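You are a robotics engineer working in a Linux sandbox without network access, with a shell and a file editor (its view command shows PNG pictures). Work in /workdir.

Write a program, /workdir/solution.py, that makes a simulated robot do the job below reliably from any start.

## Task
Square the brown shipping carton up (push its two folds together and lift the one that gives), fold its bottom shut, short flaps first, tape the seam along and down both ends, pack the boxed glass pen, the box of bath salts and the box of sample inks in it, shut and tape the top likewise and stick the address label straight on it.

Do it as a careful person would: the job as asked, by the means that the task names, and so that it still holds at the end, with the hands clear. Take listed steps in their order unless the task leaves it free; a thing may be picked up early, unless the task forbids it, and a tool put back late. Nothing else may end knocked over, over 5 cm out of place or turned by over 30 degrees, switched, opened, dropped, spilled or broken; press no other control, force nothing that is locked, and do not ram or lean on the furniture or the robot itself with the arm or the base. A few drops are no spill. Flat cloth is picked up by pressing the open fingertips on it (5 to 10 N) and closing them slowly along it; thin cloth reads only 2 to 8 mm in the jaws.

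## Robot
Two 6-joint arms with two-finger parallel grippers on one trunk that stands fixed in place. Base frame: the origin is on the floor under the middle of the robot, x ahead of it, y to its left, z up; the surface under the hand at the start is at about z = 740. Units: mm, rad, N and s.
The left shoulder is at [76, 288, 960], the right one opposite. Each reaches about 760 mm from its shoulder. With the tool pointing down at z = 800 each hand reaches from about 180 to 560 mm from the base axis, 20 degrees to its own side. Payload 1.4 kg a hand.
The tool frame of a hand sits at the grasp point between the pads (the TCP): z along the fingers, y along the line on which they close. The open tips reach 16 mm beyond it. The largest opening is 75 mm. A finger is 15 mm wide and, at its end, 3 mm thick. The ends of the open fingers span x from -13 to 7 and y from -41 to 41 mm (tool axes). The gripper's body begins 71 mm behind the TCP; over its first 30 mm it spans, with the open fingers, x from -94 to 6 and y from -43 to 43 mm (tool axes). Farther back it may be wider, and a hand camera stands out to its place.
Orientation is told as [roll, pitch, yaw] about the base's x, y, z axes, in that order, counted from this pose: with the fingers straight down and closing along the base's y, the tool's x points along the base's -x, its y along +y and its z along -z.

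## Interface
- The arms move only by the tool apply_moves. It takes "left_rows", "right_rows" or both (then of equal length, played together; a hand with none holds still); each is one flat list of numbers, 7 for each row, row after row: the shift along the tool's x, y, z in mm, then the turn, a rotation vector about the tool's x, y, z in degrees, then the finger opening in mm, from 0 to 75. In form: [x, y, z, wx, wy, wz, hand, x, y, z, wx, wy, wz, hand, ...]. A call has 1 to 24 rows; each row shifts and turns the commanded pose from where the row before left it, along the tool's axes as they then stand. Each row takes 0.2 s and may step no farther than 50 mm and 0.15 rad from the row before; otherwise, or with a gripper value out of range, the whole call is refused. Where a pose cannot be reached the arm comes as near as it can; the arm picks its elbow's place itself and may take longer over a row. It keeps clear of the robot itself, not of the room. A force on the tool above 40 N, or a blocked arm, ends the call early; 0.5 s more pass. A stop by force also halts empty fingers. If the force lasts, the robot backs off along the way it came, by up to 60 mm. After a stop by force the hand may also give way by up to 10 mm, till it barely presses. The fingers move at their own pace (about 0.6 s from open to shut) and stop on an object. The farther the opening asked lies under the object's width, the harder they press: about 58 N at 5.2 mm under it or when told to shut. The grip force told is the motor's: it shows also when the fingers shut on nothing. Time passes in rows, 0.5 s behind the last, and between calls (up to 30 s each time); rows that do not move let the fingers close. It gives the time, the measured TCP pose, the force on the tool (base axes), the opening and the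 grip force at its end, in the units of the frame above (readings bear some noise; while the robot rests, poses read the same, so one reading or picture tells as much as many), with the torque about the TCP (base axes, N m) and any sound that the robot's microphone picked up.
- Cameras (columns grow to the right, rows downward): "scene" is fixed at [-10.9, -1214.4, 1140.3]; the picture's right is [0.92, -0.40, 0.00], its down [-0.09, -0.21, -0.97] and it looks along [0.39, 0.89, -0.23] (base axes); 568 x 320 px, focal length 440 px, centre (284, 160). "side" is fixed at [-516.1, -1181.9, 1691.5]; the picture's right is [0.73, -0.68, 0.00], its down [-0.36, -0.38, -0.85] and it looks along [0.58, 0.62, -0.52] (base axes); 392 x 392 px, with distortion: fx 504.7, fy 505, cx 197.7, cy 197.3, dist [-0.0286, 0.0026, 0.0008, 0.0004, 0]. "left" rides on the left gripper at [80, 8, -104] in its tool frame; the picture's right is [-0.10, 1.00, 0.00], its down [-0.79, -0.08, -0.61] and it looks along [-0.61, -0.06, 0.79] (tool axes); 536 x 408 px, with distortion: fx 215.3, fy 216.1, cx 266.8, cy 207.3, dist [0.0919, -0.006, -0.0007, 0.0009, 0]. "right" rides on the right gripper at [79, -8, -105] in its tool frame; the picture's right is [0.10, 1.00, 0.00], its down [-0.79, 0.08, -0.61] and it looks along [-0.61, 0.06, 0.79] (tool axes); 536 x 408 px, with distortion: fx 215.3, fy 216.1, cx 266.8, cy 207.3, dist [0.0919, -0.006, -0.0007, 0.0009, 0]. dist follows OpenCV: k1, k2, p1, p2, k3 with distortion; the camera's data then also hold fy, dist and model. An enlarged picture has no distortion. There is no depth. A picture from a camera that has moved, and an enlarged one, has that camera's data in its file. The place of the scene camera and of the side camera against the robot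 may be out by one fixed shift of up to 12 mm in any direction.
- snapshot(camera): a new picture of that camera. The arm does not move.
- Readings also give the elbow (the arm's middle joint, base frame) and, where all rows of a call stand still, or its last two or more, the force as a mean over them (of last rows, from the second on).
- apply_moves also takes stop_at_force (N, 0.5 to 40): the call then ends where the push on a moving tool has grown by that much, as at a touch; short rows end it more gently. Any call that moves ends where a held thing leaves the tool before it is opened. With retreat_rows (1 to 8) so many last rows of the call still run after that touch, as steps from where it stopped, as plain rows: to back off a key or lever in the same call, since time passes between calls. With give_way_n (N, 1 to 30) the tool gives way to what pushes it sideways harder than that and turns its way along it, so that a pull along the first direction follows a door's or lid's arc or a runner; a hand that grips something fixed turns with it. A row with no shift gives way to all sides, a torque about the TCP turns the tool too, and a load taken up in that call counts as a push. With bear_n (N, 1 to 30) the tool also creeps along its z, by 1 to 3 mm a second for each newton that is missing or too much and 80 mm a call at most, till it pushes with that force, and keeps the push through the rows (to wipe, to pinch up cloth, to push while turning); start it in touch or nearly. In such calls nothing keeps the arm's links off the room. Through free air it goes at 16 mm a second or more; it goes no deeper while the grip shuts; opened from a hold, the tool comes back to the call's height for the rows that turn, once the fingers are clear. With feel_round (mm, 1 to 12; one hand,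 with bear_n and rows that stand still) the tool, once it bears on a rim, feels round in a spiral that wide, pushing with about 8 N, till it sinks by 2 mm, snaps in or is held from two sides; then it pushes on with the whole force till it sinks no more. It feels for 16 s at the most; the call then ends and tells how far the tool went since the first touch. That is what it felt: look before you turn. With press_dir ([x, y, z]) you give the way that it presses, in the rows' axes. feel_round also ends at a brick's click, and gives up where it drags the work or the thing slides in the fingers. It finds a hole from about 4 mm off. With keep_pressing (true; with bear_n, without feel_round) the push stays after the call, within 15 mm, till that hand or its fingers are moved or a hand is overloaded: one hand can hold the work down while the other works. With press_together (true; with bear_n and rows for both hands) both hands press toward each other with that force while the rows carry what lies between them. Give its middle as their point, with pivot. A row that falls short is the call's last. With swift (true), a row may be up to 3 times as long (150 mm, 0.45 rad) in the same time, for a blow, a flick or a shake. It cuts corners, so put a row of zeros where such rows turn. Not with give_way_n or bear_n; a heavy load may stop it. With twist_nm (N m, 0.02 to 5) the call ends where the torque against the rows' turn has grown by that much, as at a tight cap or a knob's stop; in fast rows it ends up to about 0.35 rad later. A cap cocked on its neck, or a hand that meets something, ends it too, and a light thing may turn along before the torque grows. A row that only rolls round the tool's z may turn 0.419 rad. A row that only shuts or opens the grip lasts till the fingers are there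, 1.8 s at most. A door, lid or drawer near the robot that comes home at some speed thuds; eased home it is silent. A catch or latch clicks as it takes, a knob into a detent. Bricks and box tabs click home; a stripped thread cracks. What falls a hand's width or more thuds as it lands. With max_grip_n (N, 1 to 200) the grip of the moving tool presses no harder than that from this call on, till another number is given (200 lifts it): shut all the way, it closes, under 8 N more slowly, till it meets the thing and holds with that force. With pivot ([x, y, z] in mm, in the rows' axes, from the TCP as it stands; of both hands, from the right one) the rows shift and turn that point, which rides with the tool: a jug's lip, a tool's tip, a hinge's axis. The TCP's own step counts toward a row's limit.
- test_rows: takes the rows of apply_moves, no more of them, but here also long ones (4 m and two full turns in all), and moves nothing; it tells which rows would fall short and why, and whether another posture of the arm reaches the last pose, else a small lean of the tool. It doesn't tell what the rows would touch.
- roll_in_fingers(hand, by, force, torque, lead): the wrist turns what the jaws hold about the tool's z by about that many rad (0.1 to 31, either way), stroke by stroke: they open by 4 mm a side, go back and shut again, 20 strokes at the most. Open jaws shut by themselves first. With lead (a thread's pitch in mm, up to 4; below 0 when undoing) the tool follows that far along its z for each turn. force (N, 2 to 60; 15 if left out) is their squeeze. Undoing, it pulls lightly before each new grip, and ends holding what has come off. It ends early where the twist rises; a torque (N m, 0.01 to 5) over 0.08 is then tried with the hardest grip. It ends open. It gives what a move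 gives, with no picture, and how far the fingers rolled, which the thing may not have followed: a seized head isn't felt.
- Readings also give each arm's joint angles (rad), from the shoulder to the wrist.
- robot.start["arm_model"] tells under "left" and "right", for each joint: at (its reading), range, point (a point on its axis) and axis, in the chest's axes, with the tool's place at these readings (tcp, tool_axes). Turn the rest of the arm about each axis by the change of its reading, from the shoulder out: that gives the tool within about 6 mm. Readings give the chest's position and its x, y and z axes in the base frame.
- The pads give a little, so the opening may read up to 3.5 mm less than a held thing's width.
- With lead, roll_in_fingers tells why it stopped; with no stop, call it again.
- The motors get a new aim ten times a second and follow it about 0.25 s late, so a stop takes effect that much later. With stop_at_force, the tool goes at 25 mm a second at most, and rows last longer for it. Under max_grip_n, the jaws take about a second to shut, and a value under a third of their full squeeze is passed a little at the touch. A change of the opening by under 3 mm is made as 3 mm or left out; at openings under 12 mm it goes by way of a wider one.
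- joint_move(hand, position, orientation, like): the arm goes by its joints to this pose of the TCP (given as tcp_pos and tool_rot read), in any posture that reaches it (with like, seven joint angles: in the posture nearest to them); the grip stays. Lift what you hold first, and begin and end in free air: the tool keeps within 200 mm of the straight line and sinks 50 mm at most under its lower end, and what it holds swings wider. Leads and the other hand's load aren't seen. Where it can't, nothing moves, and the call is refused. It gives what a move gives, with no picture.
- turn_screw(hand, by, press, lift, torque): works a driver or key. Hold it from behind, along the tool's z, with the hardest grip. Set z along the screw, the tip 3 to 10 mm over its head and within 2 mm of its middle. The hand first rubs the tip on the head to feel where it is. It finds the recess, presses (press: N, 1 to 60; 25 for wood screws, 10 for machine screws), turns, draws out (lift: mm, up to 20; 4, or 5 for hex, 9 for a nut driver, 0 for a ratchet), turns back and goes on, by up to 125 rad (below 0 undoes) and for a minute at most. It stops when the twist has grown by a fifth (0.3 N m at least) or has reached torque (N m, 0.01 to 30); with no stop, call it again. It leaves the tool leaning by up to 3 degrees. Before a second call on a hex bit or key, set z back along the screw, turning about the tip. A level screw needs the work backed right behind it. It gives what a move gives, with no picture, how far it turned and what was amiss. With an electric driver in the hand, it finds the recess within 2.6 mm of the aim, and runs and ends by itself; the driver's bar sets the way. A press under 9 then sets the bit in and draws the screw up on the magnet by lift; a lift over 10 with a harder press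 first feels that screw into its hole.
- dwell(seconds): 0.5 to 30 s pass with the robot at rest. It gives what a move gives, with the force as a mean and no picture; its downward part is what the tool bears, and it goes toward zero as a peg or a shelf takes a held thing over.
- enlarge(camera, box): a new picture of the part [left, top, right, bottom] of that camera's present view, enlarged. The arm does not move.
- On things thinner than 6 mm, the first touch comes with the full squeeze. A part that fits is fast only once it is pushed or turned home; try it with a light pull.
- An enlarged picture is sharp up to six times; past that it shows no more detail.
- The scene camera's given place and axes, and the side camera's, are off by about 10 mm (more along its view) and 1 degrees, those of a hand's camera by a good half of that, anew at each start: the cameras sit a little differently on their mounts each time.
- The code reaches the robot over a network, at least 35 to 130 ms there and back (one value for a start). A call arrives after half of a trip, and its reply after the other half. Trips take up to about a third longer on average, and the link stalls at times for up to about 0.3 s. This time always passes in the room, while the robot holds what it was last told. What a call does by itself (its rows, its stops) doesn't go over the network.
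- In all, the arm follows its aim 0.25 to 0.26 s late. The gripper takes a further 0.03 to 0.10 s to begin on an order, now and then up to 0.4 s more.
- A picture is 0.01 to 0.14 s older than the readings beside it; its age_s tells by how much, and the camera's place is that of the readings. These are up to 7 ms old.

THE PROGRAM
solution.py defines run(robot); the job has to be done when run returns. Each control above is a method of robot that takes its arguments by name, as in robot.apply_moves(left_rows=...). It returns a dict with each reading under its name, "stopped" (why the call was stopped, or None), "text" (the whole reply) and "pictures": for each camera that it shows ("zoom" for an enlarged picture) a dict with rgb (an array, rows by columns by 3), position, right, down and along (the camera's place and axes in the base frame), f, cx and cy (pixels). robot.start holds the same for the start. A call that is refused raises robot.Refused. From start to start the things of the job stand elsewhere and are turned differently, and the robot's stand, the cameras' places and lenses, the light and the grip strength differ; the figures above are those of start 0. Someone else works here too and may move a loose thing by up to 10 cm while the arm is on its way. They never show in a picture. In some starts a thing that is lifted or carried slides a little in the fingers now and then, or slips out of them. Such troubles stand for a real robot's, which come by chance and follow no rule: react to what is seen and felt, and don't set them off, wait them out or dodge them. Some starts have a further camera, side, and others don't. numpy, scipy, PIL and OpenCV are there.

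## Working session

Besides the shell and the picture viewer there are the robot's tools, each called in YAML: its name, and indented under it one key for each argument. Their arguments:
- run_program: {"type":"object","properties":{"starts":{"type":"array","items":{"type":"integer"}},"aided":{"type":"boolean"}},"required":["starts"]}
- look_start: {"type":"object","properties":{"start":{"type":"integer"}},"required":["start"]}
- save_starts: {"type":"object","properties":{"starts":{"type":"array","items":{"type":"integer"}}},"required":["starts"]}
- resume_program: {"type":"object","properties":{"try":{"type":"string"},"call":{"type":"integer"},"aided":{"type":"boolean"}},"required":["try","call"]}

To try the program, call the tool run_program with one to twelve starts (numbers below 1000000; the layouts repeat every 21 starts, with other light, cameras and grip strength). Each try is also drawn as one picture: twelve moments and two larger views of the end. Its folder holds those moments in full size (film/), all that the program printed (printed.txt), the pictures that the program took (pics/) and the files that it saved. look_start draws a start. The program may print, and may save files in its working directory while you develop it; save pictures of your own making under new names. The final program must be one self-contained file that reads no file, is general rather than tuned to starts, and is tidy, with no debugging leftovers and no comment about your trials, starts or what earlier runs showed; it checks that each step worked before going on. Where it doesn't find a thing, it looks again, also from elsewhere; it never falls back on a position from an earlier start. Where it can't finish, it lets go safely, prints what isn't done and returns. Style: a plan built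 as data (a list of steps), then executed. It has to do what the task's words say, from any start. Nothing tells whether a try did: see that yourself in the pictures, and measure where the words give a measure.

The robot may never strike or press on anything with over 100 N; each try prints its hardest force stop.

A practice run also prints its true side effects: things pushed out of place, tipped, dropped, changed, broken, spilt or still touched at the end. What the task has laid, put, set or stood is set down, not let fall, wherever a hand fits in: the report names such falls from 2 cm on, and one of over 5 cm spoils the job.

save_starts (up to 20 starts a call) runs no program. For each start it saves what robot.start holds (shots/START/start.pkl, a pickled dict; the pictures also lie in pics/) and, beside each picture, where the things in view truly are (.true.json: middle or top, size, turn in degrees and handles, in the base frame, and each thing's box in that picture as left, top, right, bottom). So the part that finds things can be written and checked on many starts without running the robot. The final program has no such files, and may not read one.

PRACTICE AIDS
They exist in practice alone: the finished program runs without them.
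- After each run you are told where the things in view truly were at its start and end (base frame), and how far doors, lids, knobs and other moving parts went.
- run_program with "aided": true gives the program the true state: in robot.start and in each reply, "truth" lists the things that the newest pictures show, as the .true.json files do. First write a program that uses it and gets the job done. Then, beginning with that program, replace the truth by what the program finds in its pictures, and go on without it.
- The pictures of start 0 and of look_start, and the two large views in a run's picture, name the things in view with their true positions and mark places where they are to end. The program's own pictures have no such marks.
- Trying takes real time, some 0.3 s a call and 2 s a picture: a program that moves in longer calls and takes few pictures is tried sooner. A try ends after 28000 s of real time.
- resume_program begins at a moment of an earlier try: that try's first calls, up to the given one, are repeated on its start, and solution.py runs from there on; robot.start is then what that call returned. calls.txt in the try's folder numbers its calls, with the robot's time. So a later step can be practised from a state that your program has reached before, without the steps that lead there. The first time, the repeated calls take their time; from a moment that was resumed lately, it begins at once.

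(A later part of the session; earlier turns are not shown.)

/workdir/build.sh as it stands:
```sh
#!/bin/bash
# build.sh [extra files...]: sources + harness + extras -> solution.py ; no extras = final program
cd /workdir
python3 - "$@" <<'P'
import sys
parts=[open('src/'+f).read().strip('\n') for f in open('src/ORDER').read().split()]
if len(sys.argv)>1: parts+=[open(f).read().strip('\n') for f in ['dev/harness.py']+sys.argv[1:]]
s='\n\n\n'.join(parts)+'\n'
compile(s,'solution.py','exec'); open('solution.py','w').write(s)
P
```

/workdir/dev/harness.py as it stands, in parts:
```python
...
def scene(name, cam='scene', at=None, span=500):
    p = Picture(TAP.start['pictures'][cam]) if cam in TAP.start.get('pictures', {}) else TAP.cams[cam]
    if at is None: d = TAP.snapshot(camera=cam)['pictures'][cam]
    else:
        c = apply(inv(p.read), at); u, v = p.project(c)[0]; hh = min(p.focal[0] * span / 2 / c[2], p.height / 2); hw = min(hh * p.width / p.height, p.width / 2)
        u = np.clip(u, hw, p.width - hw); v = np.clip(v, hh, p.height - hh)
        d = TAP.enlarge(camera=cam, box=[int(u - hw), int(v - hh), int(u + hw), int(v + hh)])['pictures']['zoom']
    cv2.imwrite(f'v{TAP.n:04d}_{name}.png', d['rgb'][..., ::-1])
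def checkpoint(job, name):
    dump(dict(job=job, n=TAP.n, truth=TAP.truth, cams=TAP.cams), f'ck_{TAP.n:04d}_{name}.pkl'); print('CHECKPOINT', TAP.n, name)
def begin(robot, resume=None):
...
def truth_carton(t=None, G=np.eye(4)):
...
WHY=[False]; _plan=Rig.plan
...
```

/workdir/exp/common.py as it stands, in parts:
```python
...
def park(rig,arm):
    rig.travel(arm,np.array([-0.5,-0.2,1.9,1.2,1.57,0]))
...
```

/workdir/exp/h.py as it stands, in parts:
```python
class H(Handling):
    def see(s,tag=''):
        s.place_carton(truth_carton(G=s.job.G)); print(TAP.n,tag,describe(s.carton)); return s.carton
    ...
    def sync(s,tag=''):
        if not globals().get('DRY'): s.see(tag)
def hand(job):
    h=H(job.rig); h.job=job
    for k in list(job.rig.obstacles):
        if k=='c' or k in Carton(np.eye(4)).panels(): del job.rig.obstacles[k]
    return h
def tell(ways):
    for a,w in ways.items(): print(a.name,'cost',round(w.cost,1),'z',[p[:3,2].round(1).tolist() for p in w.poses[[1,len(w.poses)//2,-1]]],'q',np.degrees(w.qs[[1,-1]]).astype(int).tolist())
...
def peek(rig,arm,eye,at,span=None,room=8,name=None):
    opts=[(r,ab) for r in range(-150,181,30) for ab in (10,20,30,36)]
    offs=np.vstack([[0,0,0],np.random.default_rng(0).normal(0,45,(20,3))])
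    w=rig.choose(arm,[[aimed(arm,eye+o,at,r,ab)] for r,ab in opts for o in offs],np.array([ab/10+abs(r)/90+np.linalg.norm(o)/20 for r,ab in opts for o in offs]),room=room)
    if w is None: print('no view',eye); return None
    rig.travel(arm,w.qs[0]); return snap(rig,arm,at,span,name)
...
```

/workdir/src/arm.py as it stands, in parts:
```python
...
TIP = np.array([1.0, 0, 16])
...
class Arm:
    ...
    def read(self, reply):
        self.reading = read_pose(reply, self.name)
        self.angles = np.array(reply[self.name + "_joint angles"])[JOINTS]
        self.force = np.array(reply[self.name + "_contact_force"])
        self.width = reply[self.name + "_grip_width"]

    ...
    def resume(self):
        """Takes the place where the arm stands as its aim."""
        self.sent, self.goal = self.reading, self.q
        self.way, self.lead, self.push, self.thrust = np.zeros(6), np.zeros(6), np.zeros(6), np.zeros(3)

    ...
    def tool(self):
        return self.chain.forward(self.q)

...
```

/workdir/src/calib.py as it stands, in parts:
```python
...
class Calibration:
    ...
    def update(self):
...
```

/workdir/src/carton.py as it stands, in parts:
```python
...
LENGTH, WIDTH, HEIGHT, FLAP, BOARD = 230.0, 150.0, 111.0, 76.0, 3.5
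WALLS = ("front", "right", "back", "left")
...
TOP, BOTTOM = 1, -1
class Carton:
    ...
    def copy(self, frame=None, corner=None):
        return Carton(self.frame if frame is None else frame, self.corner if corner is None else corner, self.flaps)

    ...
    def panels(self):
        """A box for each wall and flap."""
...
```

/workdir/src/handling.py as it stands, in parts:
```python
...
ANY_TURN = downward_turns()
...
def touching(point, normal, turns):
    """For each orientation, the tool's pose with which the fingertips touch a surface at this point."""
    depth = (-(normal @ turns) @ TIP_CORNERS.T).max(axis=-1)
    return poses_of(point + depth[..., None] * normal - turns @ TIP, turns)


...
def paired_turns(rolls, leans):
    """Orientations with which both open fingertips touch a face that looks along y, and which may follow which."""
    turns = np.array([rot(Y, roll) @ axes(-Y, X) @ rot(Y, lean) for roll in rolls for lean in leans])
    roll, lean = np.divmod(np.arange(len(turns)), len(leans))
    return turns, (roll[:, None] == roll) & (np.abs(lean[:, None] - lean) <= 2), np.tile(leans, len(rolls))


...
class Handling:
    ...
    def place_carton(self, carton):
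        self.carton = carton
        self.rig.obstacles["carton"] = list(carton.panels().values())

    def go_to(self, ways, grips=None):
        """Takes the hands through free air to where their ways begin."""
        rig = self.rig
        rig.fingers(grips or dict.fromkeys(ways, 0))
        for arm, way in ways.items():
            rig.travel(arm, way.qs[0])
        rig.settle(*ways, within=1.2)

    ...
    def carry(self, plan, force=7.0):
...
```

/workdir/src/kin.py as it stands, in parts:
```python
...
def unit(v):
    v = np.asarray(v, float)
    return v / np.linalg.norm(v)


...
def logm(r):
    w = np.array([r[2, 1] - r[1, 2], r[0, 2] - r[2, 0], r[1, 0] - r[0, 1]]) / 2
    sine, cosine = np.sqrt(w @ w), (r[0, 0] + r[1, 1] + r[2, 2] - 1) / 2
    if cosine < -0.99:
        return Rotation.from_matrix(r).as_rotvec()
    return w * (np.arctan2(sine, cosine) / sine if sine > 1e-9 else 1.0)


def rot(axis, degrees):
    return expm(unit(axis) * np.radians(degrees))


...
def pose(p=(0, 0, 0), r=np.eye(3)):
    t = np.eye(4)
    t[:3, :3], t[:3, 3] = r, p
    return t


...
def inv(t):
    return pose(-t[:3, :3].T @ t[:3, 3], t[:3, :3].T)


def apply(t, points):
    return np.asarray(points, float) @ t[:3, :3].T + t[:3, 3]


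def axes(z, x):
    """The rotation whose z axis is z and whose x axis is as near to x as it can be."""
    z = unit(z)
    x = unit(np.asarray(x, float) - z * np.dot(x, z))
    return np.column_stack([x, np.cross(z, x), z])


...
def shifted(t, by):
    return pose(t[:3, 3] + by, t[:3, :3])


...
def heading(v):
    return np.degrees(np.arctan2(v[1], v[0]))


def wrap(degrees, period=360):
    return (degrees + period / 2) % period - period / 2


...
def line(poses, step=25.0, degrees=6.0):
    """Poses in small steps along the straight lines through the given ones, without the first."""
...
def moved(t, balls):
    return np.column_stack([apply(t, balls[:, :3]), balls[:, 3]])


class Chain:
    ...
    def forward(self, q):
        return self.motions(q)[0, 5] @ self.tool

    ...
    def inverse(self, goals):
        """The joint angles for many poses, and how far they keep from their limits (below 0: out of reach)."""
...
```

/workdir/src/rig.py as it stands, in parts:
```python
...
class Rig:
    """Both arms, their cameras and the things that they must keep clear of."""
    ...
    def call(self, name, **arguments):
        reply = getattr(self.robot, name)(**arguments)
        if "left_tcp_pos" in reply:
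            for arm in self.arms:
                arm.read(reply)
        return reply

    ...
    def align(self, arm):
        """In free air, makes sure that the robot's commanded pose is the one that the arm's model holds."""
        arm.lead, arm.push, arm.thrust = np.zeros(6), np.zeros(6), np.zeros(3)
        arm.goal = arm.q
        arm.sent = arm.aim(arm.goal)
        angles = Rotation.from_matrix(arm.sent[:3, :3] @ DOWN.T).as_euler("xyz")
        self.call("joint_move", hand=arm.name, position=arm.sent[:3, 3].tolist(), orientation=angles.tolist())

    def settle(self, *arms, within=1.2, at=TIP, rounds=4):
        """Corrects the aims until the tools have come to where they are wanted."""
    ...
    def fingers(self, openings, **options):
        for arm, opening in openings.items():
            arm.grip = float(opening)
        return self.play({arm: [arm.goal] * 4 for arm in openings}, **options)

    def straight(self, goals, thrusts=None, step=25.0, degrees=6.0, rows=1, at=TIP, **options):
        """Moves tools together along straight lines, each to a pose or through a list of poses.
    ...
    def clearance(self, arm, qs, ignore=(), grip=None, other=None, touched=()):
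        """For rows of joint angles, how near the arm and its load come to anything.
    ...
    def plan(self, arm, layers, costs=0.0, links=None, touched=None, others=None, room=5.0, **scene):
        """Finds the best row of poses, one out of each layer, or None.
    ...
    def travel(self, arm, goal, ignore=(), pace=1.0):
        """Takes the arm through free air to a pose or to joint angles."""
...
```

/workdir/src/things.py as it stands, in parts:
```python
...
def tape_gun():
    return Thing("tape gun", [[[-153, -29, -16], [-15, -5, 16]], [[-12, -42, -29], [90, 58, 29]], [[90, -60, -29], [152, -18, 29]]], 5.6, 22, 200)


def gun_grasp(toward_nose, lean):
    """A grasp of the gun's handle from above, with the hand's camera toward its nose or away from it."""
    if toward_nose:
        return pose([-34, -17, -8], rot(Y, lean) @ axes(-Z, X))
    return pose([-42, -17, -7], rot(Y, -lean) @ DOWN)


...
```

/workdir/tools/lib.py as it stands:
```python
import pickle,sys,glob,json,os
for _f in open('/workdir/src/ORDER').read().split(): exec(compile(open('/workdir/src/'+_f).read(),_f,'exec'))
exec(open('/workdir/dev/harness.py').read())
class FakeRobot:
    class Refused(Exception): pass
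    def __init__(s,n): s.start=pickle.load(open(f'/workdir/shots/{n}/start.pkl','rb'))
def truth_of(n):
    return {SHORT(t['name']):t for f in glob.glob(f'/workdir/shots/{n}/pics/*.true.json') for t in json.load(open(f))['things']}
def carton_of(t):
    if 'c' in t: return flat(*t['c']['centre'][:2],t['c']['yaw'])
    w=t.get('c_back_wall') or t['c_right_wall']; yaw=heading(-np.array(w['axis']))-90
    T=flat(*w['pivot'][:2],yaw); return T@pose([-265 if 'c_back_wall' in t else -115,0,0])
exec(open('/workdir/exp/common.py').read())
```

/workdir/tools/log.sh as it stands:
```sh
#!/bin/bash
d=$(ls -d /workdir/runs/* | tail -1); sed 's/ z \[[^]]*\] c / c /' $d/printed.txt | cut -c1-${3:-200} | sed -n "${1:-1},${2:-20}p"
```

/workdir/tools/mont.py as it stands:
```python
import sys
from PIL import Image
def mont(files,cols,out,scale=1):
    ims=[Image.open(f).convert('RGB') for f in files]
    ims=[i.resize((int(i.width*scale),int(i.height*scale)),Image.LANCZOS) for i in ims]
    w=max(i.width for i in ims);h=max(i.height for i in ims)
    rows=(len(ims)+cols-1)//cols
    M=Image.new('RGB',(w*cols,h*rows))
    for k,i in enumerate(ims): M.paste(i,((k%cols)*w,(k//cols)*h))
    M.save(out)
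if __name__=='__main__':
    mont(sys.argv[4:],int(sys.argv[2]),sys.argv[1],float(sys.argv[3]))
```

View /tmp/m.png

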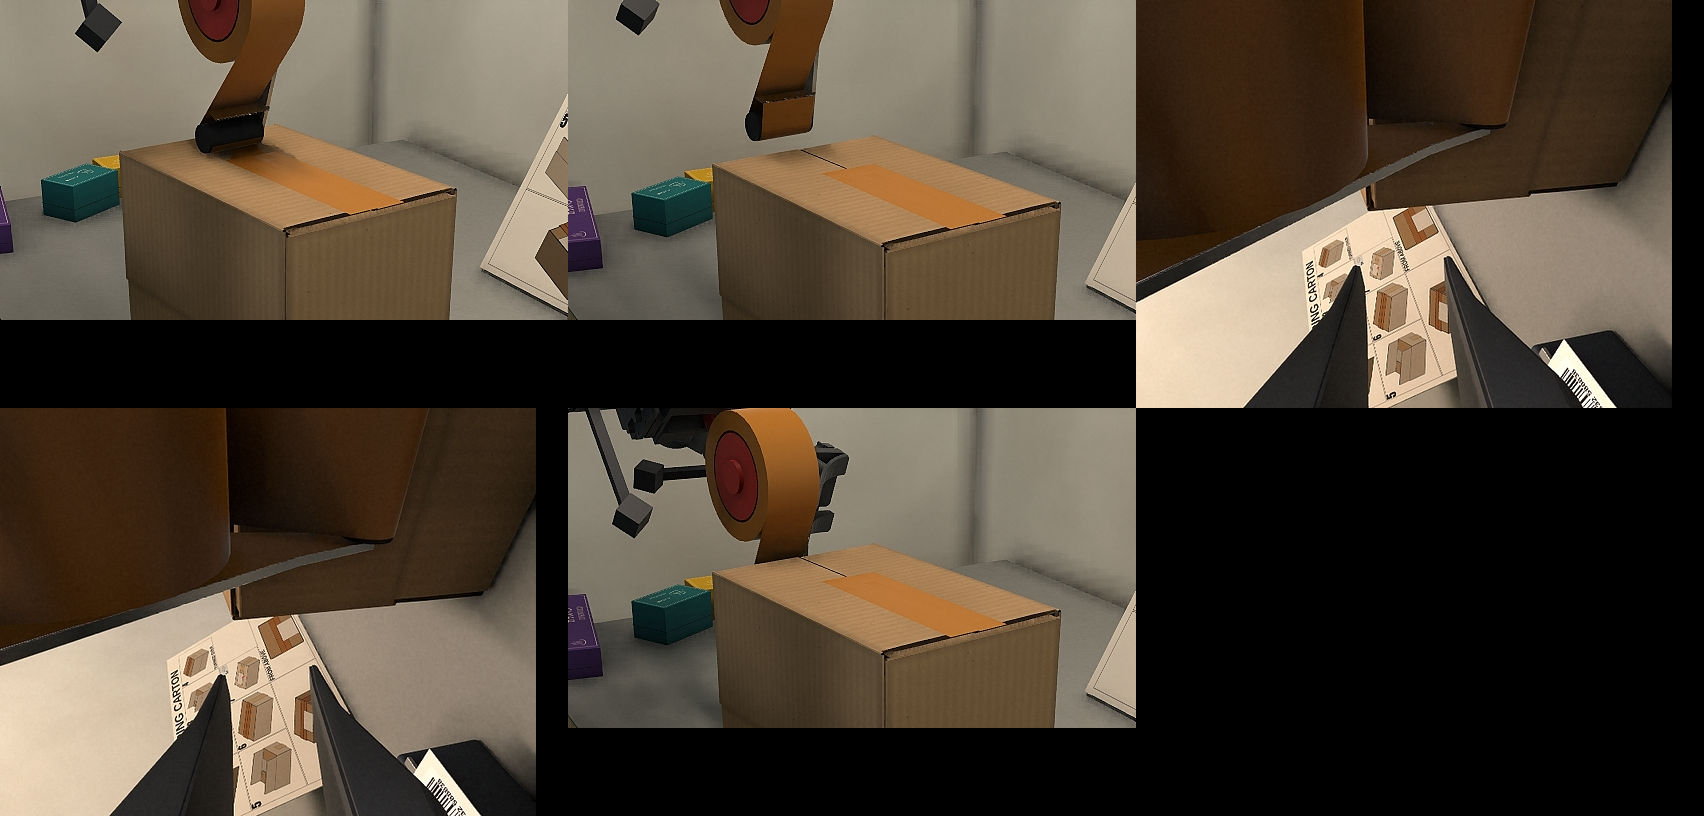

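```bash
cd /workdir; cat > exp/tape.py <<'E'
ROLLER,ROLLER_R=np.array([142,-49.5,0]),12.0
def closed_face(c,end):
    f=c.frame; x=f[:3,0]*(-np.sign(f[1,0])); x=unit(x*[1,1,0])
    return pose(f[:3,3]+Z*(HEIGHT+BOARD)/2,axes(Z,x))
def gun_at(top,u,w,alpha,v=0):
    r=top[:3,:3]@axes(-Y,X)@rot(Z,-alpha)
    return pose(apply(top,[u,v,w])-r@ROLLER,r)
def plan_press(h,top,shut,u,heights,grip,others=None,lean=48):
    rig=h.rig; L=rig.left
    turns,links,leans=paired_turns([-15,0,15,165,180,195],np.arange(-56,57,8)); rolls=np.repeat([15,0,15]*2,15)
    faces=np.array([top@pose([u,0,w],axes(-Y,X)) for w in heights])
    return rig.plan(L,faces[:,None]@touching(0*Y,Y,turns),costs=((np.abs(leans)-lean)/25)**2+rolls/10,links=links,grip=grip,ignore=('carton',),touched=[list(shut.panels().values())]*len(heights),others=others)
def roll(h,gun,top,keys,**o):
    rig=h.rig; R=rig.right; at=apply(inv(gun.grasp),ROLLER)
    rig.straight({R:[gun_at(top,u,w,a)@gun.grasp for u,w,a,_,_ in keys]},{R:[top[:3,:3]@[fu,0,fw] for _,_,_,fu,fw in keys]},at=at,**{'step':8,**o})
    g=inv(top)@R.tool@inv(gun.grasp)
    if not globals().get('DRY'):
        c=truth_carton(G=h.job.G); f=inv(top)@c.frame
        print(TAP.n,keys[-1],'roller',apply(g,ROLLER),'a',round(np.degrees(np.arctan2(-g[2,0],g[0,0])),1),'| carton',f[:3,3]+[0,0,57.25],'yaw',round(wrap(heading(f[:3,0]),180),1),*[np.array([c.flaps[w,e] for w in WALLS]).round().astype(int) for e in (-1,1)],'L',apply(inv(top),apply(rig.left.tool,TIP)))
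    return apply(g,ROLLER)
E
cat > exp/e26.py <<'E'
def run(robot):
    WHY[0]=True
    job=begin(robot,'036*/ck_0270*'); rig=job.rig; L,R=rig.arms; h=hand(job); dry=globals().get('DRY'); gun=job.gun
    c=h.see(); top=closed_face(c,BOTTOM); shut=c.copy(); shut.flaps.update({(w,BOTTOM):90 for w in WALLS})
    way=plan_press(h,top,shut,-55,[60,32,16,0],75); tell({L:way}); h.go_to({L:way},{L:75})
    for k,F in ((1,2),(2,8),(3,14)): rig.straight({L:way.poses[k]},{L:-F*Z},rows=4)
    h.place_carton(shut); rig.fingers({L:44}); h.sync(); top=job.top=closed_face(h.carton,BOTTOM); U=top[:3,0]
    rig.travel(R,gun_at(top,160,-52,90)@gun.grasp); at=apply(inv(gun.grasp),ROLLER)
    roll(h,gun,top,[(138,-52,90,0,0)]); rig.settle(R,at=at)
    rig.straight({L:way.poses[-1]},{L:-15*Z+2.5*U},rows=2)
    checkpoint(job,'ready')
    roll(h,gun,top,[(130.5,-52,90,0,0),(130.5,-52,90,-5,0)],rows=4)
    roll(h,gun,top,[(130.5,-10,90,-5,0)],step=5)
    for w in (-5,0,4,8,12):
        p=roll(h,gun,top,[(130.5,w,90,-5,0)],rows=2)
        if p[0]<119 or dry: break
    roll(h,gun,top,[(100,12,88,0,-6)],rows=4)
    roll(h,gun,top,[(55,12,85,0,-6)]); scene('tape',at=apply(top,[100,0,-20]),span=220)
    rig.straight({L:[L.target,way.poses[1],shifted(way.poses[1],-60*U)]},rows=3); park(rig,L)
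    roll(h,gun,top,[(0,12,70,0,-6)])
    roll(h,gun,top,[(-50,12,45,0,-6)])
    roll(h,gun,top,[(-100,12,20,0,-6)])
    q=R.chain.inverse([gun_at(top,u,w,20)@gun.grasp for u,w in ((-100,12),(-100,12),(-130,5),(-130,-52))])[0]
    for u in (-40,-20,0,20,40):
        w2=plan_press(h,top,h.carton if not dry else shut,u,[25,0,0,0],44,others=q,lean=25); print(u,w2 and w2.cost)
        if w2: break
    tell({L:w2}); h.go_to({L:w2},{L:44}); rig.straight({L:w2.poses[[1,1]]},{L:[0*Z,-15*Z-2.5*U]},rows=4)
    checkpoint(job,'edge')
    for u in (-110,-115,-120,-125,-130):
        p=roll(h,gun,top,[(u,12,20,0,-6)],rows=2)
        if p[2]<2 or dry: break
    roll(h,gun,top,[(-130.5,-12,20,5,0)],rows=4)
    roll(h,gun,top,[(-130.5,-52,20,5,0)],step=5)
    roll(h,gun,top,[(-130.5,-52,20,0,0),(-133,-54,20,0,0)],rows=3)
    rig.straight({L:w2.poses[[1,0]]},rows=3); park(rig,L)
    for a,u in ((35,-133),(45,-135),(52,-137),(60,-140),(70,-143)):
        roll(h,gun,top,[(u,-56,a,0,0)],degrees=4)
        if any('snap' in e for e in TAP.heard): break
    roll(h,gun,top,[(-200,-50,60,0,0)],step=20); rig.travel(R,job.gun.frame@pose(100*Z)@gun.grasp)
    peek(rig,L,apply(top,[-260,-20,80]),apply(top,[-118,0,-20]),220,name='end'); scene('tape',at=apply(top,[0,0,0]),span=250)
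    checkpoint(job,'taped')
E
./build.sh exp/common.py exp/h.py exp/tape.py exp/e26.py && python3 tools/dry.py 4
```

```text
270  at [ 411.8 -176.9  871.5] x [0.13, -0.99, 0.0] z [-0.0, -0.0, -1.0] corner 89.3 bot(f,r,b,l) [53.1 87.9 45.8 88.3] top [ 1.5  0.  -0.2  0.8]
left cost 0.2 z [[0.1, -0.7, -0.7], [0.1, -0.7, -0.7], [0.1, -0.7, -0.7]] q [[43, 31, 74, 32, 61, -27], [43, 32, 81, 25, 61, -27]]
CHECKPOINT 279 ready
  no plan left 4 layers: 0:-22['arm'] 1:-20['arm'] 2:-15['arm'] 3:-23['arm']
-40 None
  no plan left 4 layers: 0:-20['arm'] 1:-19['arm'] 2:-21['arm'] 3:-15['arm']
-20 None
  no plan left 4 layers: 0:-17['arm'] 1:-18['arm'] 2:-19['arm'] 3:-4['arm']
0 None
  no plan left 4 layers: 0:-18['arm'] 1:-21['arm'] 2:-19['arm']
20 None
  no plan left 4 layers: 0:-23['arm'] 1:-17['arm'] 2:-19['arm'] 3:-9['arm']
40 NoneTraceback (most recent call last):
  File "/workdir/tools/dry.py", line 22, in <module>
    Rig.call=call; DRY=True; t0=time.time(); d=Dry(int(sys.argv[1])); run(d); print('dry ok: robot s',round(d.t),'cpu s',round(time.time()-t0))
                                                                      ~~~^^^
  File "solution.py", line 1656, in run
  File "solution.py", line 1576, in tell
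AttributeError: 'NoneType' object has no attribute 'cost'
```

```bash
cd /workdir && cat > /tmp/s.py <<'E'
exec(open('/workdir/tools/lib.py').read()); exec(open('/workdir/exp/tape.py').read())
rig=Rig(FakeRobot(4)); L,R=rig.arms; gun=tape_gun(); g=gun_grasp(True,0)
balls=np.array([[39+33*np.cos(a),8+33*np.sin(a),z,22] for a in np.arange(8)*np.pi/4 for z in(-10,10)]+[[x,-17,0,17] for x in range(-138,-10,20)]+[[x,y,z,15] for x,y in((140,-48),(115,-28),(130,-25)) for z in(-16,16)])
R.carry(moved(inv(g),balls)); R.grip=22; L.grip=0
T=ANY_TURN[-ANY_TURN[:,2,2]>np.cos(np.radians(52))]
for zt in (927,854.5):
  for x,y,yaw in ((410,-177,7),(380,-177,7),(380,-100,15),(400,-100,30),(400,-177,25),(400,-177,40),(380,-30,25),(380,-30,45)):
    top=pose([x,y,zt],rot(Z,yaw-90)); out=[]
    for a in (0,10,20,35):
        qs,sl=R.chain.inverse([gun_at(top,u,w,a)@g for u,w in ((-105,12),(-130,5),(-130,-52))])
        best=(-99,)
        for u in (-80,-40,0,40):
            for v in (-55,0,55):
                q,s=L.chain.inverse(touching(apply(top,[u,v,0]),Z,T)); q=q[s>0.03]
                if len(q):
                    cl=np.min([rig.clearance(L,q,other=o[None]) for o in qs],axis=0); k=cl.argmax()
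                    best=max(best,(round(cl[k]),u,v,round(np.degrees(np.arccos(-T[s>0.03][k][2,2])))))
        out.append(f'a{a} sl{np.degrees(sl.min()):.0f} {best}')
    print(zt,x,y,yaw,' | '.join(out))
E
python3 /tmp/s.py
```

```text
927 410 -177 7 a0 sl21 (29, 0, -55, 42) | a10 sl21 (20, -40, -55, 37) | a20 sl22 (17, -40, -55, 37) | a35 sl24 (-11, -80, 55, 48)
927 380 -177 7 a0 sl17 (24, 0, -55, 42) | a10 sl17 (15, 0, -55, 42) | a20 sl18 (12, -40, -55, 37) | a35 sl20 (-10, -40, 55, 33)
927 380 -100 15 a0 sl19 (11, -40, -55, 51) | a10 sl19 (16, -40, -55, 51) | a20 sl20 (9, 0, -55, 51) | a35 sl22 (2, -40, 55, 33)
927 400 -100 30 a0 sl11 (27, -40, -55, 25) | a10 sl16 (26, -40, -55, 25) | a20 sl21 (22, -40, -55, 46) | a35 sl27 (14, -80, 55, 48)
927 400 -177 25 a0 sl3 (44, 40, -55, 51) | a10 sl8 (30, -40, -55, 25) | a20 sl14 (21, 40, -55, 51) | a35 sl23 (9, -80, 55, 48)
927 400 -177 40 a0 sl-14 (58, 0, 55, 48) | a10 sl-5 (45, 0, 55, 48) | a20 sl5 (40, 0, 55, 48) | a35 sl14 (44, -40, 55, 39)
927 380 -30 25 a0 sl23 (-17, -80, 55, 48) | a10 sl24 (-13, -40, 55, 42) | a20 sl25 (-2, -40, -55, 51) | a35 sl27 (2, 0, -55, 42)
927 380 -30 45 a0 sl8 (-29, -80, 55, 48) | a10 sl13 (-22, -80, 55, 42) | a20 sl18 (-6, -40, 55, 42) | a35 sl26 (14, -80, 55, 48)
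854.5 410 -177 7 a0 sl13 (35, 40, 55, 51) | a10 sl15 (24, 0, 0, 37) | a20 sl17 (21, -40, -55, 20) | a35 sl19 (2, -40, -55, 25)
854.5 380 -177 7 a0 sl11 (33, 40, 0, 42) | a10 sl13 (23, -40, -55, 25) | a20 sl15 (16, -40, -55, 25) | a35 sl17 (6, -40, -55, 25)
854.5 380 -100 15 a0 sl19 (19, 0, -55, 51) | a10 sl19 (13, -40, -55, 33) | a20 sl20 (13, -40, -55, 37) | a35 sl22 (14, -40, -55, 37)
854.5 400 -100 30 a0 sl3 (49, 40, -55, 33) | a10 sl5 (37, 40, -55, 51) | a20 sl8 (34, 0, -55, 37) | a35 sl12 (27, 0, -55, 37)
854.5 400 -177 25 a0 sl-8 (55, 40, 55, 48) | a10 sl-4 (43, 40, 55, 42) | a20 sl-1 (35, 40, -55, 51) | a35 sl5 (19, -80, 55, 39)
854.5 400 -177 40 a0 sl-27 (81, 40, 55, 48) | a10 sl-23 (58, 40, 55, 48) | a20 sl-18 (51, 0, 55, 48) | a35 sl-8 (44, -40, 55, 39)
854.5 380 -30 25 a0 sl23 (-13, -80, 55, 48) | a10 sl24 (-5, -80, 55, 48) | a20 sl25 (-1, -80, 55, 33) | a35 sl26 (8, -80, 55, 48)
854.5 380 -30 45 a0 sl-1 (11, -80, 55, 48) | a10 sl2 (-17, -40, 55, 48) | a20 sl5 (-5, -80, 55, 33) | a35 sl10 (13, -80, 55, 48)
```

```bash
cd /workdir && python3 - <<'E'
s=open('/tmp/s.py').read()
s=s[:s.index('for zt in')]+'''
turns,links,leans=paired_turns(np.arange(0,360,15),np.arange(-56,57,8)); rolls=np.repeat(np.arange(0,360,15),15)
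for zt in (927,854.5):
  for x,y,yaw in ((410,-177,7),(440,-177,7),(410,-220,0),(410,-220,10),(410,-177,17),(440,-130,17),(440,-100,30),(400,-100,30)):
    top=pose([x,y,zt],rot(Z,yaw-90)); out=[]
    for a in (0,10,20):
        qs,sl=R.chain.inverse([gun_at(top,u,w,a)@g for u,w in ((-128,0),(-130,-52))])
        res=[]
        for v in (-30,0,30):
            best=(-99,)
            for u in (-80,-40,0,40):
                    q,s=L.chain.inverse(top@pose([u,v,0],axes(-Y,X))@touching(0*Y,Y,turns)); ok=s>0.03; q=q[ok]
                    if len(q):
                        cl=np.min([rig.clearance(L,q,other=o[None],grip=30) for o in qs],axis=0); k=cl.argmax()
                        best=max(best,(round(cl[k]),u,int(rolls[ok][k]),int(leans[ok][k])))
            res.append(best)
        out.append(f'a{a} sl{np.degrees(sl.min()):.0f} {res[0][0]} {res[1]} {res[2][0]}')
    print(zt,x,y,yaw,' | '.join(out))
'''
open('/tmp/s2.py','w').write(s)
E
python3 /tmp/s2.py
```

```text
927 410 -177 7 a0 sl21 26 (28, -40, 240, -40) 28 | a10 sl21 25 (21, -40, 240, -48) 15 | a20 sl22 19 (18, -40, 240, -48) 13
927 440 -177 7 a0 sl23 31 (29, -40, 240, -40) 28 | a10 sl24 25 (21, -40, 240, -48) 20 | a20 sl25 18 (16, -40, 240, -48) 13
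927 410 -220 0 a0 sl19 13 (19, -40, 225, -40) 15 | a10 sl20 11 (19, -40, 225, -40) 15 | a20 sl20 11 (10, -40, 225, -48) 10
927 410 -220 10 a0 sl10 13 (18, -40, 225, -48) 20 | a10 sl15 15 (17, -40, 225, -48) 15 | a20 sl20 15 (10, -40, 225, -48) 7
927 410 -177 17 a0 sl11 33 (28, -40, 240, -48) 28 | a10 sl16 32 (19, -40, 240, -56) 15 | a20 sl20 19 (15, 0, 210, -56) 13
927 440 -130 17 a0 sl21 38 (28, 0, 225, -56) 22 | a10 sl24 32 (19, -40, 240, -56) 15 | a20 sl28 23 (15, 0, 210, -56) 13
927 440 -100 30 a0 sl12 39 (34, 0, 225, -56) 31 | a10 sl17 33 (27, 0, 225, -56) 23 | a20 sl21 24 (21, 0, 225, -56) 20
927 400 -100 30 a0 sl11 31 (26, 0, 225, -56) 24 | a10 sl16 31 (21, 0, 225, -56) 20 | a20 sl21 26 (24, 0, 225, -56) 20
854.5 410 -177 7 a0 sl13 28 (34, -40, 225, -32) 36 | a10 sl15 21 (26, -40, 225, -32) 28 | a20 sl17 19 (19, -40, 240, -40) 19
854.5 440 -177 7 a0 sl15 26 (37, -40, 225, -32) 32 | a10 sl17 21 (26, -40, 225, -32) 28 | a20 sl19 19 (22, -40, 240, -40) 20
854.5 410 -220 0 a0 sl12 10 (15, -40, 210, -32) 15 | a10 sl14 5 (12, -40, 210, -32) 14 | a20 sl16 4 (6, -40, 225, -40) 14
854.5 410 -220 10 a0 sl1 11 (19, -40, 210, -32) 16 | a10 sl4 9 (13, -40, 210, -32) 15 | a20 sl7 11 (15, 0, 210, -56) 15
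854.5 410 -177 17 a0 sl2 31 (38, -40, 225, -32) 39 | a10 sl5 26 (26, -40, 225, -32) 32 | a20 sl7 23 (23, 0, 225, -48) 21
854.5 440 -130 17 a0 sl13 44 (43, 0, 225, -40) 40 | a10 sl15 35 (33, 0, 225, -48) 28 | a20 sl17 29 (28, 0, 225, -56) 20
854.5 440 -100 30 a0 sl3 54 (52, 0, 225, -40) 54 | a10 sl6 41 (42, 0, 225, -48) 44 | a20 sl9 35 (37, 0, 225, -48) 34
854.5 400 -100 30 a0 sl3 53 (52, 0, 225, -40) 53 | a10 sl5 42 (41, 0, 225, -48) 39 | a20 sl8 37 (38, 0, 225, -48) 35
```

```bash
cd /workdir && python3 - <<'E'
s=open('exp/tape.py').read()
s=s.replace("def plan_press(h,top,shut,u,heights,grip,others=None,lean=48):","def plan_press(h,top,shut,u,heights,grip,others=None,lean=48,rs=[-15,0,15,165,180,195],w=.1):")
s=s.replace("paired_turns([-15,0,15,165,180,195],np.arange(-56,57,8)); rolls=np.repeat([15,0,15]*2,15)","paired_turns(rs,np.arange(-56,57,8)); rolls=np.repeat(np.abs(wrap(np.array(rs),180)),15)").replace("+rolls/10","+rolls*w")
s+='''GUN_BALLS=np.array([[39+33*np.cos(a),8+33*np.sin(a),z,22] for a in np.arange(8)*np.pi/4 for z in(-10,10)]+[[x,-17,0,17] for x in range(-138,-10,20)]+[[x,y,z,15] for x,y in((140,-48),(115,-28),(130,-25)) for z in(-16,16)])
'''
open('exp/tape.py','w').write(s)
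s=open('exp/e26.py').read()
s=s.replace("    c=h.see();","    R.held=moved(inv(gun.grasp),GUN_BALLS); c=h.see();")
s=s.replace("(-50,12,45,0,-6)","(-50,12,40,0,-6)").replace("12,20,0,-6","12,8,0,-6").replace(",20,5,0",",8,5,0").replace(",20,0,0",",8,0,0").replace("u,w,20)","u,w,8)").replace("others=q,lean=25)","others=q,lean=25,rs=np.arange(0,360,15),w=0)")
s=s.replace("((35,-133),","((20,-133),(35,-133),").replace("[25,0,0,0],44","[25,0,0,0],30").replace("{L:44}); rig.straight({L:w2","{L:30}); rig.straight({L:w2")
open('exp/e26.py','w').write(s)
E
./build.sh exp/common.py exp/h.py exp/tape.py exp/e26.py && python3 tools/dry.py 4
```

```text
270  at [ 411.8 -176.9  871.5] x [0.13, -0.99, 0.0] z [-0.0, -0.0, -1.0] corner 89.3 bot(f,r,b,l) [53.1 87.9 45.8 88.3] top [ 1.5  0.  -0.2  0.8]
left cost 0.2 z [[0.1, -0.7, -0.7], [0.1, -0.7, -0.7], [0.1, -0.7, -0.7]] q [[43, 31, 74, 32, 61, -27], [43, 32, 81, 25, 61, -27]]
CHECKPOINT 279 ready
  no plan left 4 layers: 1:3['arm']
-40 None
-20 7.300000847085421
left cost 7.3 z [[0.7, -0.3, -0.7], [0.7, -0.3, -0.7], [0.7, -0.3, -0.7]] q [[58, 39, 70, 29, 115, 26], [58, 39, 70, 29, 115, 26]]
CHECKPOINT 293 edge
CHECKPOINT 311 taped
dry ok: robot s 76 cpu s 2
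```

resume_program:
  try: "036_start4"
  call: 270
  aided: true

```text
start 4: the program crashed; ended at 693 s after 33 calls; force stops 0; side effects: po gun is still touched; picture: runs/042_start4/film.png
truly, at the start (base frame, mm): brown shipping carton middle [353.0, -154.0, 742.0], turned -77.0 degrees; boxed glass pen middle [313.0, 116.0, 756.0], turned 73.0 degrees; brown shipping carton inside top [305.0, -165.0, 818.0], turned -77.0 degrees; box of bath salts middle [478.0, 219.0, 760.0], turned -14.0 degrees; box of sample inks middle [436.0, 91.0, 762.0], turned -161.0 degrees; address label middle [581.0, 65.0, 815.0], turned -85.0 degrees; brown shipping carton left wall middle [344.0, -115.0, 748.0], turned to 2.0 degrees (shut 90.0, open 0.0); brown shipping carton front bottom flap middle [262.0, -175.0, 742.0], turned to 0.0 degrees (shut 90.0, open 0.0); brown shipping carton back wall middle [386.0, -301.0, 751.0], turned to 178.0 degrees (shut 90.0, open 0.0); brown shipping carton left bottom flap middle [257.0, -135.0, 748.0], turned to 0.0 degrees (shut 90.0, open 0.0); brown shipping carton back bottom flap middle [295.0, -321.0, 751.0], turned to 0.0 degrees (shut 90.0, open 0.0); brown shipping carton front top flap middle [445.0, -134.0, 742.0], turned to 0.0 degrees (shut 90.0, open 0.0); brown shipping carton left top flap middle [432.0, -95.0, 748.0], turned to 0.0 degrees (shut 90.0, open 0.0); brown shipping carton right wall middle [395.0, -340.0, 744.0], turned to 2.0 degrees (shut 90.0, open 0.0); brown shipping carton back top flap middle [478.0, -280.0, 751.0], turned to 0.0 degrees (shut 90.0, open 0.0); brown shipping carton right bottom flap middle [307.0, -359.0, 744.0], turned to -0.0 degrees (shut 90.0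, open 0.0)
truly, at the end (base frame, mm): brown shipping carton middle [333.0, -191.0, 871.0], turned -83.0 degrees; boxed glass pen middle [295.0, 322.0, 756.0], turned 79.0 degrees; brown shipping carton inside top [409.0, -182.0, 921.0], turned -83.0 degrees; box of bath salts middle [502.0, 368.0, 760.0], turned -1.0 degrees; box of sample inks middle [412.0, 321.0, 762.0], turned -151.0 degrees; address label middle [581.0, 65.0, 815.0], turned -85.0 degrees; brown shipping carton front bottom flap middle [371.0, -187.0, 927.0], turned to 90.3 degrees (shut 90.0, open 0.0); red tape gun middle [382.0, 40.0, 1008.0], turned -84.0 degrees; brown shipping carton back bottom flap middle [448.0, -180.0, 927.0], turned to 90.3 degrees (shut 90.0, open 0.0); brown shipping carton left bottom flap middle [400.0, -105.0, 923.0], turned to 90.0 degrees (shut 90.0, open 0.0); brown shipping carton right bottom flap middle [419.0, -261.0, 923.0], turned to 90.0 degrees (shut 90.0, open 0.0); brown shipping carton back wall middle [486.0, -175.0, 871.0], turned to 90.8 degrees (shut 90.0, open 0.0); brown shipping carton left wall middle [396.0, -67.0, 871.0], turned to 89.2 degrees (shut 90.0, open 0.0); brown shipping carton right wall middle [423.0, -299.0, 871.0], turned to 89.2 degrees (shut 90.0, open 0.0); brown shipping carton front top flap middle [334.0, -191.0, 778.0], turned to 1.2 degrees (shut 90.0, open 0.0); brown shipping carton left top flap middle [396.0, -68.0, 782.0], turned to 0.8 degrees (shut 90.0, open 0.0)
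truly, parts that move: brown shipping carton left wall turns from 90 (shut) to 0 (open) degrees: 2 at the start, 2 to 89.3 on the way, 89.2 at the end; brown shipping carton front bottom flap turns from 90 (shut) to 0 (open) degrees: 0 at the start, 0 to 90.3 on the way, 90.3 at the end; brown shipping carton back wall turns from 90 (shut) to 0 (open) degrees: 178 at the start, 90.7 to 178 on the way, 90.8 at the end; brown shipping carton left bottom flap turns from 90 (shut) to 0 (open) degrees: 0 at the start, 0 to 90 on the way, 90 at the end; brown shipping carton back bottom flap turns from 90 (shut) to 0 (open) degrees: 0 at the start, 0 to 90.3 on the way, 90.3 at the end; brown shipping carton front top flap turns from 90 (shut) to 0 (open) degrees: 0 at the start, 0 to 1.5 on the way, 1.2 at the end; brown shipping carton left top flap turns from 90 (shut) to 0 (open) degrees: 0 at the start, 0 to 0.8 on the way, 0.8 at the end; brown shipping carton right wall turns from 90 (shut) to 0 (open) degrees: 2 at the start, 2 to 89.3 on the way, 89.2 at the end
 0 1] L [-49.5  -3.8  -0.8]
290 (130.5, 0, 90, -5, 0) roller [119.5   2.7   5.9] a 92.0 | carton [-1.9  0.2  0. ] yaw -0.0 [90 90 90 90] [2 0 0 1] L [-49.5  -3.8  -0.8]
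  >> 291  ['heard: rip']
291 (130.5, 4, 90, -5, 0) roller [94.  -1.9 10.6] a 95.6 | carton [-1.9  0.2  0. ] yaw -0.0 [90 90 90 90] [2 0 0 1] L [-49.2  -3.5  -0.5]
  >> 292  ['heard: rip']
292 (100, 12, 88, 0, -6) roller [94.4 -2.8  9.4] a 89.4 | carton [-1.9  0.2  0. ] yaw -0.0 [90 90 90 90] [2 0 0 1] L [-49.2  -3.5  -0.5]
  >> 293  ['heard: rip']
293 (55, 12, 85, 0, -6) roller [63.  -1.5 10.5] a 84.3 | carton [-1.9  0.2  0. ] yaw -0.0 [90 90 90 90] [1 0 0 1] L [-49.2  -3.5  -1.6]
  >> 297  ['heard: rip']
297 (0, 12, 70, 0, -6) roller [ 7.6 -1.3 10.4] a 69.0 | carton [-1.9  0.2 -0. ] yaw -0.0 [90 90 90 90] [1 0 0 1] L [-601.2  -63.8   63.6]
  >> 298  ['heard: rip']
298 (-50, 12, 40, 0, -6) roller [-40.4  -3.4  10.6] a 38.5 | carton [-1.9  0.2 -0. ] yaw -0.0 [90 90 90 90] [1 0 0 1] L [-601.2  -63.8   63.6]
  >> 299  ['heard: rip']
299 (-100, 12, 8, 0, -6) roller [-94.3  -3.6  10. ] a 7.9 | carton [-1.9  0.2 -0. ] yaw -0.0 [90 90 90 90] [1 0 0 1] L [-601.2  -63.8   63.6]
  no plan left 4 layers: 1:3['arm']
-40 None
-20 7.382442122347042
left cost 7.4 z [[0.7, -0.3, -0.7], [0.7, -0.3, -0.7], [0.7, -0.3, -0.7]] q [[58, 39, 70, 29, 115, 26], [58, 39, 70, 29, 115, 26]]
  >> 301  ['left hand out of reach, approached as far as the arm can: row 20 (row 20: the arm would meet the other arm; short by 8.0 mm and 0.0 rad)']
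  >> 302  ['left hand out of reach, approached as far as the arm can: row 1 (row 1: the arm would meet the other arm; short by 16.0 mm and 0.017 rad)']
  >> 303  ['left hand out of reach, approached as far as the arm can: row 1 (row 1: the arm would meet the other arm; short by 16.0 mm and 0.017 rad)']
Traceback (most recent call last):
  File "solution.py", line 1657, in run
    tell({L:w2}); h.go_to({L:w2},{L:30}); rig.straight({L:w2.poses[[1,1]]},{L:[0*Z,-15*Z-2.5*U]},rows=4)
                  ~~~~~~~^^^^^^^^^^^^^^^
  File "solution.py", line 1188, in go_to
    rig.travel(arm, way.qs[0])
    ~~~~~~~~~~^^^^^^^^^^^^^^^^
  File "solution.py", line 865, in travel
    raise Trouble(f"the {arm.name} arm finds no free way")
<run_path>.Trouble: the left arm finds no free way
```

```bash
cd /workdir && tools/log.sh 1 30; python3 tools/mont.py /tmp/m.png 3 1 runs/042_start4/v*.png
```

```text
270  at [ 411.8 -176.9  871.5] x [0.13, -0.99, 0.0] z [-0.0, -0.0, -1.0] corner 89.3 bot(f,r,b,l) [53.1 87.9 45.8 88.3] top [ 1.5  0.  -0.2  0.8]
left cost 0.2 z [[0.1, -0.7, -0.7], [0.1, -0.7, -0.7], [0.1, -0.7, -0.7]] q [[43, 31, 74, 32, 61, -27], [43, 32, 81, 25, 61, -27]]
279  at [ 411.8 -176.9  871.4] x [0.13, -0.99, -0.0] z [-0.0, 0.0, -1.0] corner 89.3 bot(f,r,b,l) [90.3 90.  90.3 90. ] top [ 1.5  0.  -0.   0.8]
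281 (138, -52, 90, 0, 0) roller [142.6   7.8 -40. ] a 88.8 | carton [0. 0. 0.] yaw 0.0 [90 90 90 90] [2 0 0 1] L [-55.2  -2.5  -1.9]
CHECKPOINT 286 ready
  >> 287  ['heard: rip']
287 (130.5, -52, 90, -5, 0) roller [129.3   2.6 -46.9] a 90.4 | carton [-0.  -0.1  0. ] yaw -0.1 [90 90 90 90] [2 0 0 1] L [-49.8  -4.   -1. ]
  >> 288  ['heard: rip']
288 (130.5, -10, 90, -5, 0) roller [128.1  -1.3 -11.7] a 90.8 | carton [-1.1  0.   0. ] yaw -0.1 [90 90 90 90] [2 0 0 1] L [-49.5  -3.8  -0.8]
289 (130.5, -5, 90, -5, 0) roller [127.4  -1.2  -8.8] a 90.9 | carton [-1.2  0.1  0.1] yaw -0.0 [90 90 90 90] [2 0 0 1] L [-49.5  -3.8  -0.8]
290 (130.5, 0, 90, -5, 0) roller [119.5   2.7   5.9] a 92.0 | carton [-1.9  0.2  0. ] yaw -0.0 [90 90 90 90] [2 0 0 1] L [-49.5  -3.8  -0.8]
  >> 291  ['heard: rip']
291 (130.5, 4, 90, -5, 0) roller [94.  -1.9 10.6] a 95.6 | carton [-1.9  0.2  0. ] yaw -0.0 [90 90 90 90] [2 0 0 1] L [-49.2  -3.5  -0.5]
  >> 292  ['heard: rip']
292 (100, 12, 88, 0, -6) roller [94.4 -2.8  9.4] a 89.4 | carton [-1.9  0.2  0. ] yaw -0.0 [90 90 90 90] [2 0 0 1] L [-49.2  -3.5  -0.5]
  >> 293  ['heard: rip']
293 (55, 12, 85, 0, -6) roller [63.  -1.5 10.5] a 84.3 | carton [-1.9  0.2  0. ] yaw -0.0 [90 90 90 90] [1 0 0 1] L [-49.2  -3.5  -1.6]
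  >> 297  ['heard: rip']
297 (0, 12, 70, 0, -6) roller [ 7.6 -1.3 10.4] a 69.0 | carton [-1.9  0.2 -0. ] yaw -0.0 [90 90 90 90] [1 0 0 1] L [-601.2  -63.8   63.6]
  >> 298  ['heard: rip']
298 (-50, 12, 40, 0, -6) roller [-40.4  -3.4  10.6] a 38.5 | carton [-1.9  0.2 -0. ] yaw -0.0 [90 90 90 90] [1 0 0 1] L [-601.2  -63.8   63.6]
  >> 299  ['heard: rip']
299 (-100, 12, 8, 0, -6) roller [-94.3  -3.6  10. ] a 7.9 | carton [-1.9  0.2 -0. ] yaw -0.0 [90 90 90 90] [1 0 0 1] L [-601.2  -63.8   63.6]
  no plan left 4 layers: 1:3['arm']
-40 None
-20 7.382442122347042
left cost 7.4 z [[0.7, -0.3, -0.7], [0.7, -0.3, -0.7], [0.7, -0.3, -0.7]] q [[58, 39, 70, 29, 115, 26], [58, 39, 70, 29, 115, 26]]
  >> 301  ['left hand out of reach, approached as far as the arm can: row 20 (row 20: the arm would meet the other arm; short by 8.0 mm and 0.0 rad)']
  >> 302  ['left hand out of reach, approached as far as the arm can: row 1 (row 1: the arm would meet the other arm; short by 16.0 mm and 0.017 rad)']
  >> 303  ['left hand out of reach, approached as far as the arm can: row 1 (row 1: the arm would meet the other arm; short by 16.0 mm and 0.017 rad)']
```

View /tmp/m.png

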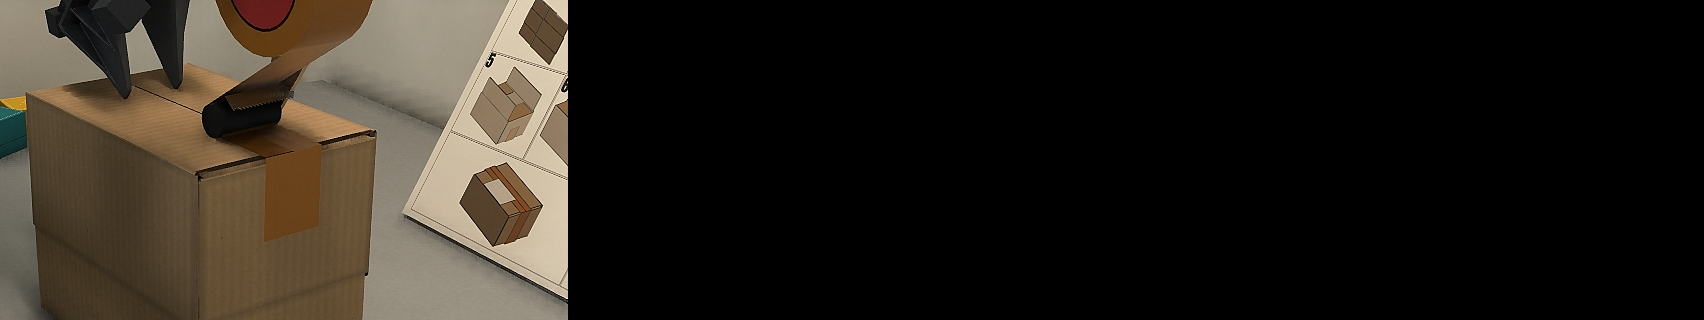

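```bash
cd /workdir; cat > exp/e27.py <<'E'
def rows_to(arm,poses):
    out=[]; s=arm.sent
    for p in poses:
        st=inv(s)@p; s=p; out+=[*st[:3,3],*np.degrees(logm(st[:3,:3])),arm.grip]
    return [float(x) for x in out]
def run(robot):
    job=begin(robot,'042*/ck_0286*'); rig=job.rig; L,R=rig.arms
    r=rig.call('dwell',seconds=1)
    for a in rig.arms: a.resume()
    rig.align(L)
    print(np.degrees(L.q),np.degrees(R.q))
    q=np.radians([58,39,70,29,115,26]); hi=shifted(L.chain.forward(q),[-100,150,150]); 
    r=robot.test_rows(left_rows=rows_to(L,[hi,L.chain.forward(q)])); print({k:v for k,v in r.items() if k!='pictures'})
    r=robot.test_rows(left_rows=rows_to(L,line([L.sent,hi,L.chain.forward(q)],60,20))); print({k:v for k,v in r.items() if k!='pictures'})
    r=robot.test_rows(left_rows=rows_to(L,[shifted(L.sent,[-300,0,-200])])); print({k:v for k,v in r.items() if k!='pictures'})
    r=robot.test_rows(left_rows=rows_to(L,[shifted(L.sent,[0,0,20])])); print({k:v for k,v in r.items() if k!='pictures'})
E
./build.sh exp/common.py exp/h.py exp/tape.py exp/e27.py
```

```text
(no output)
```

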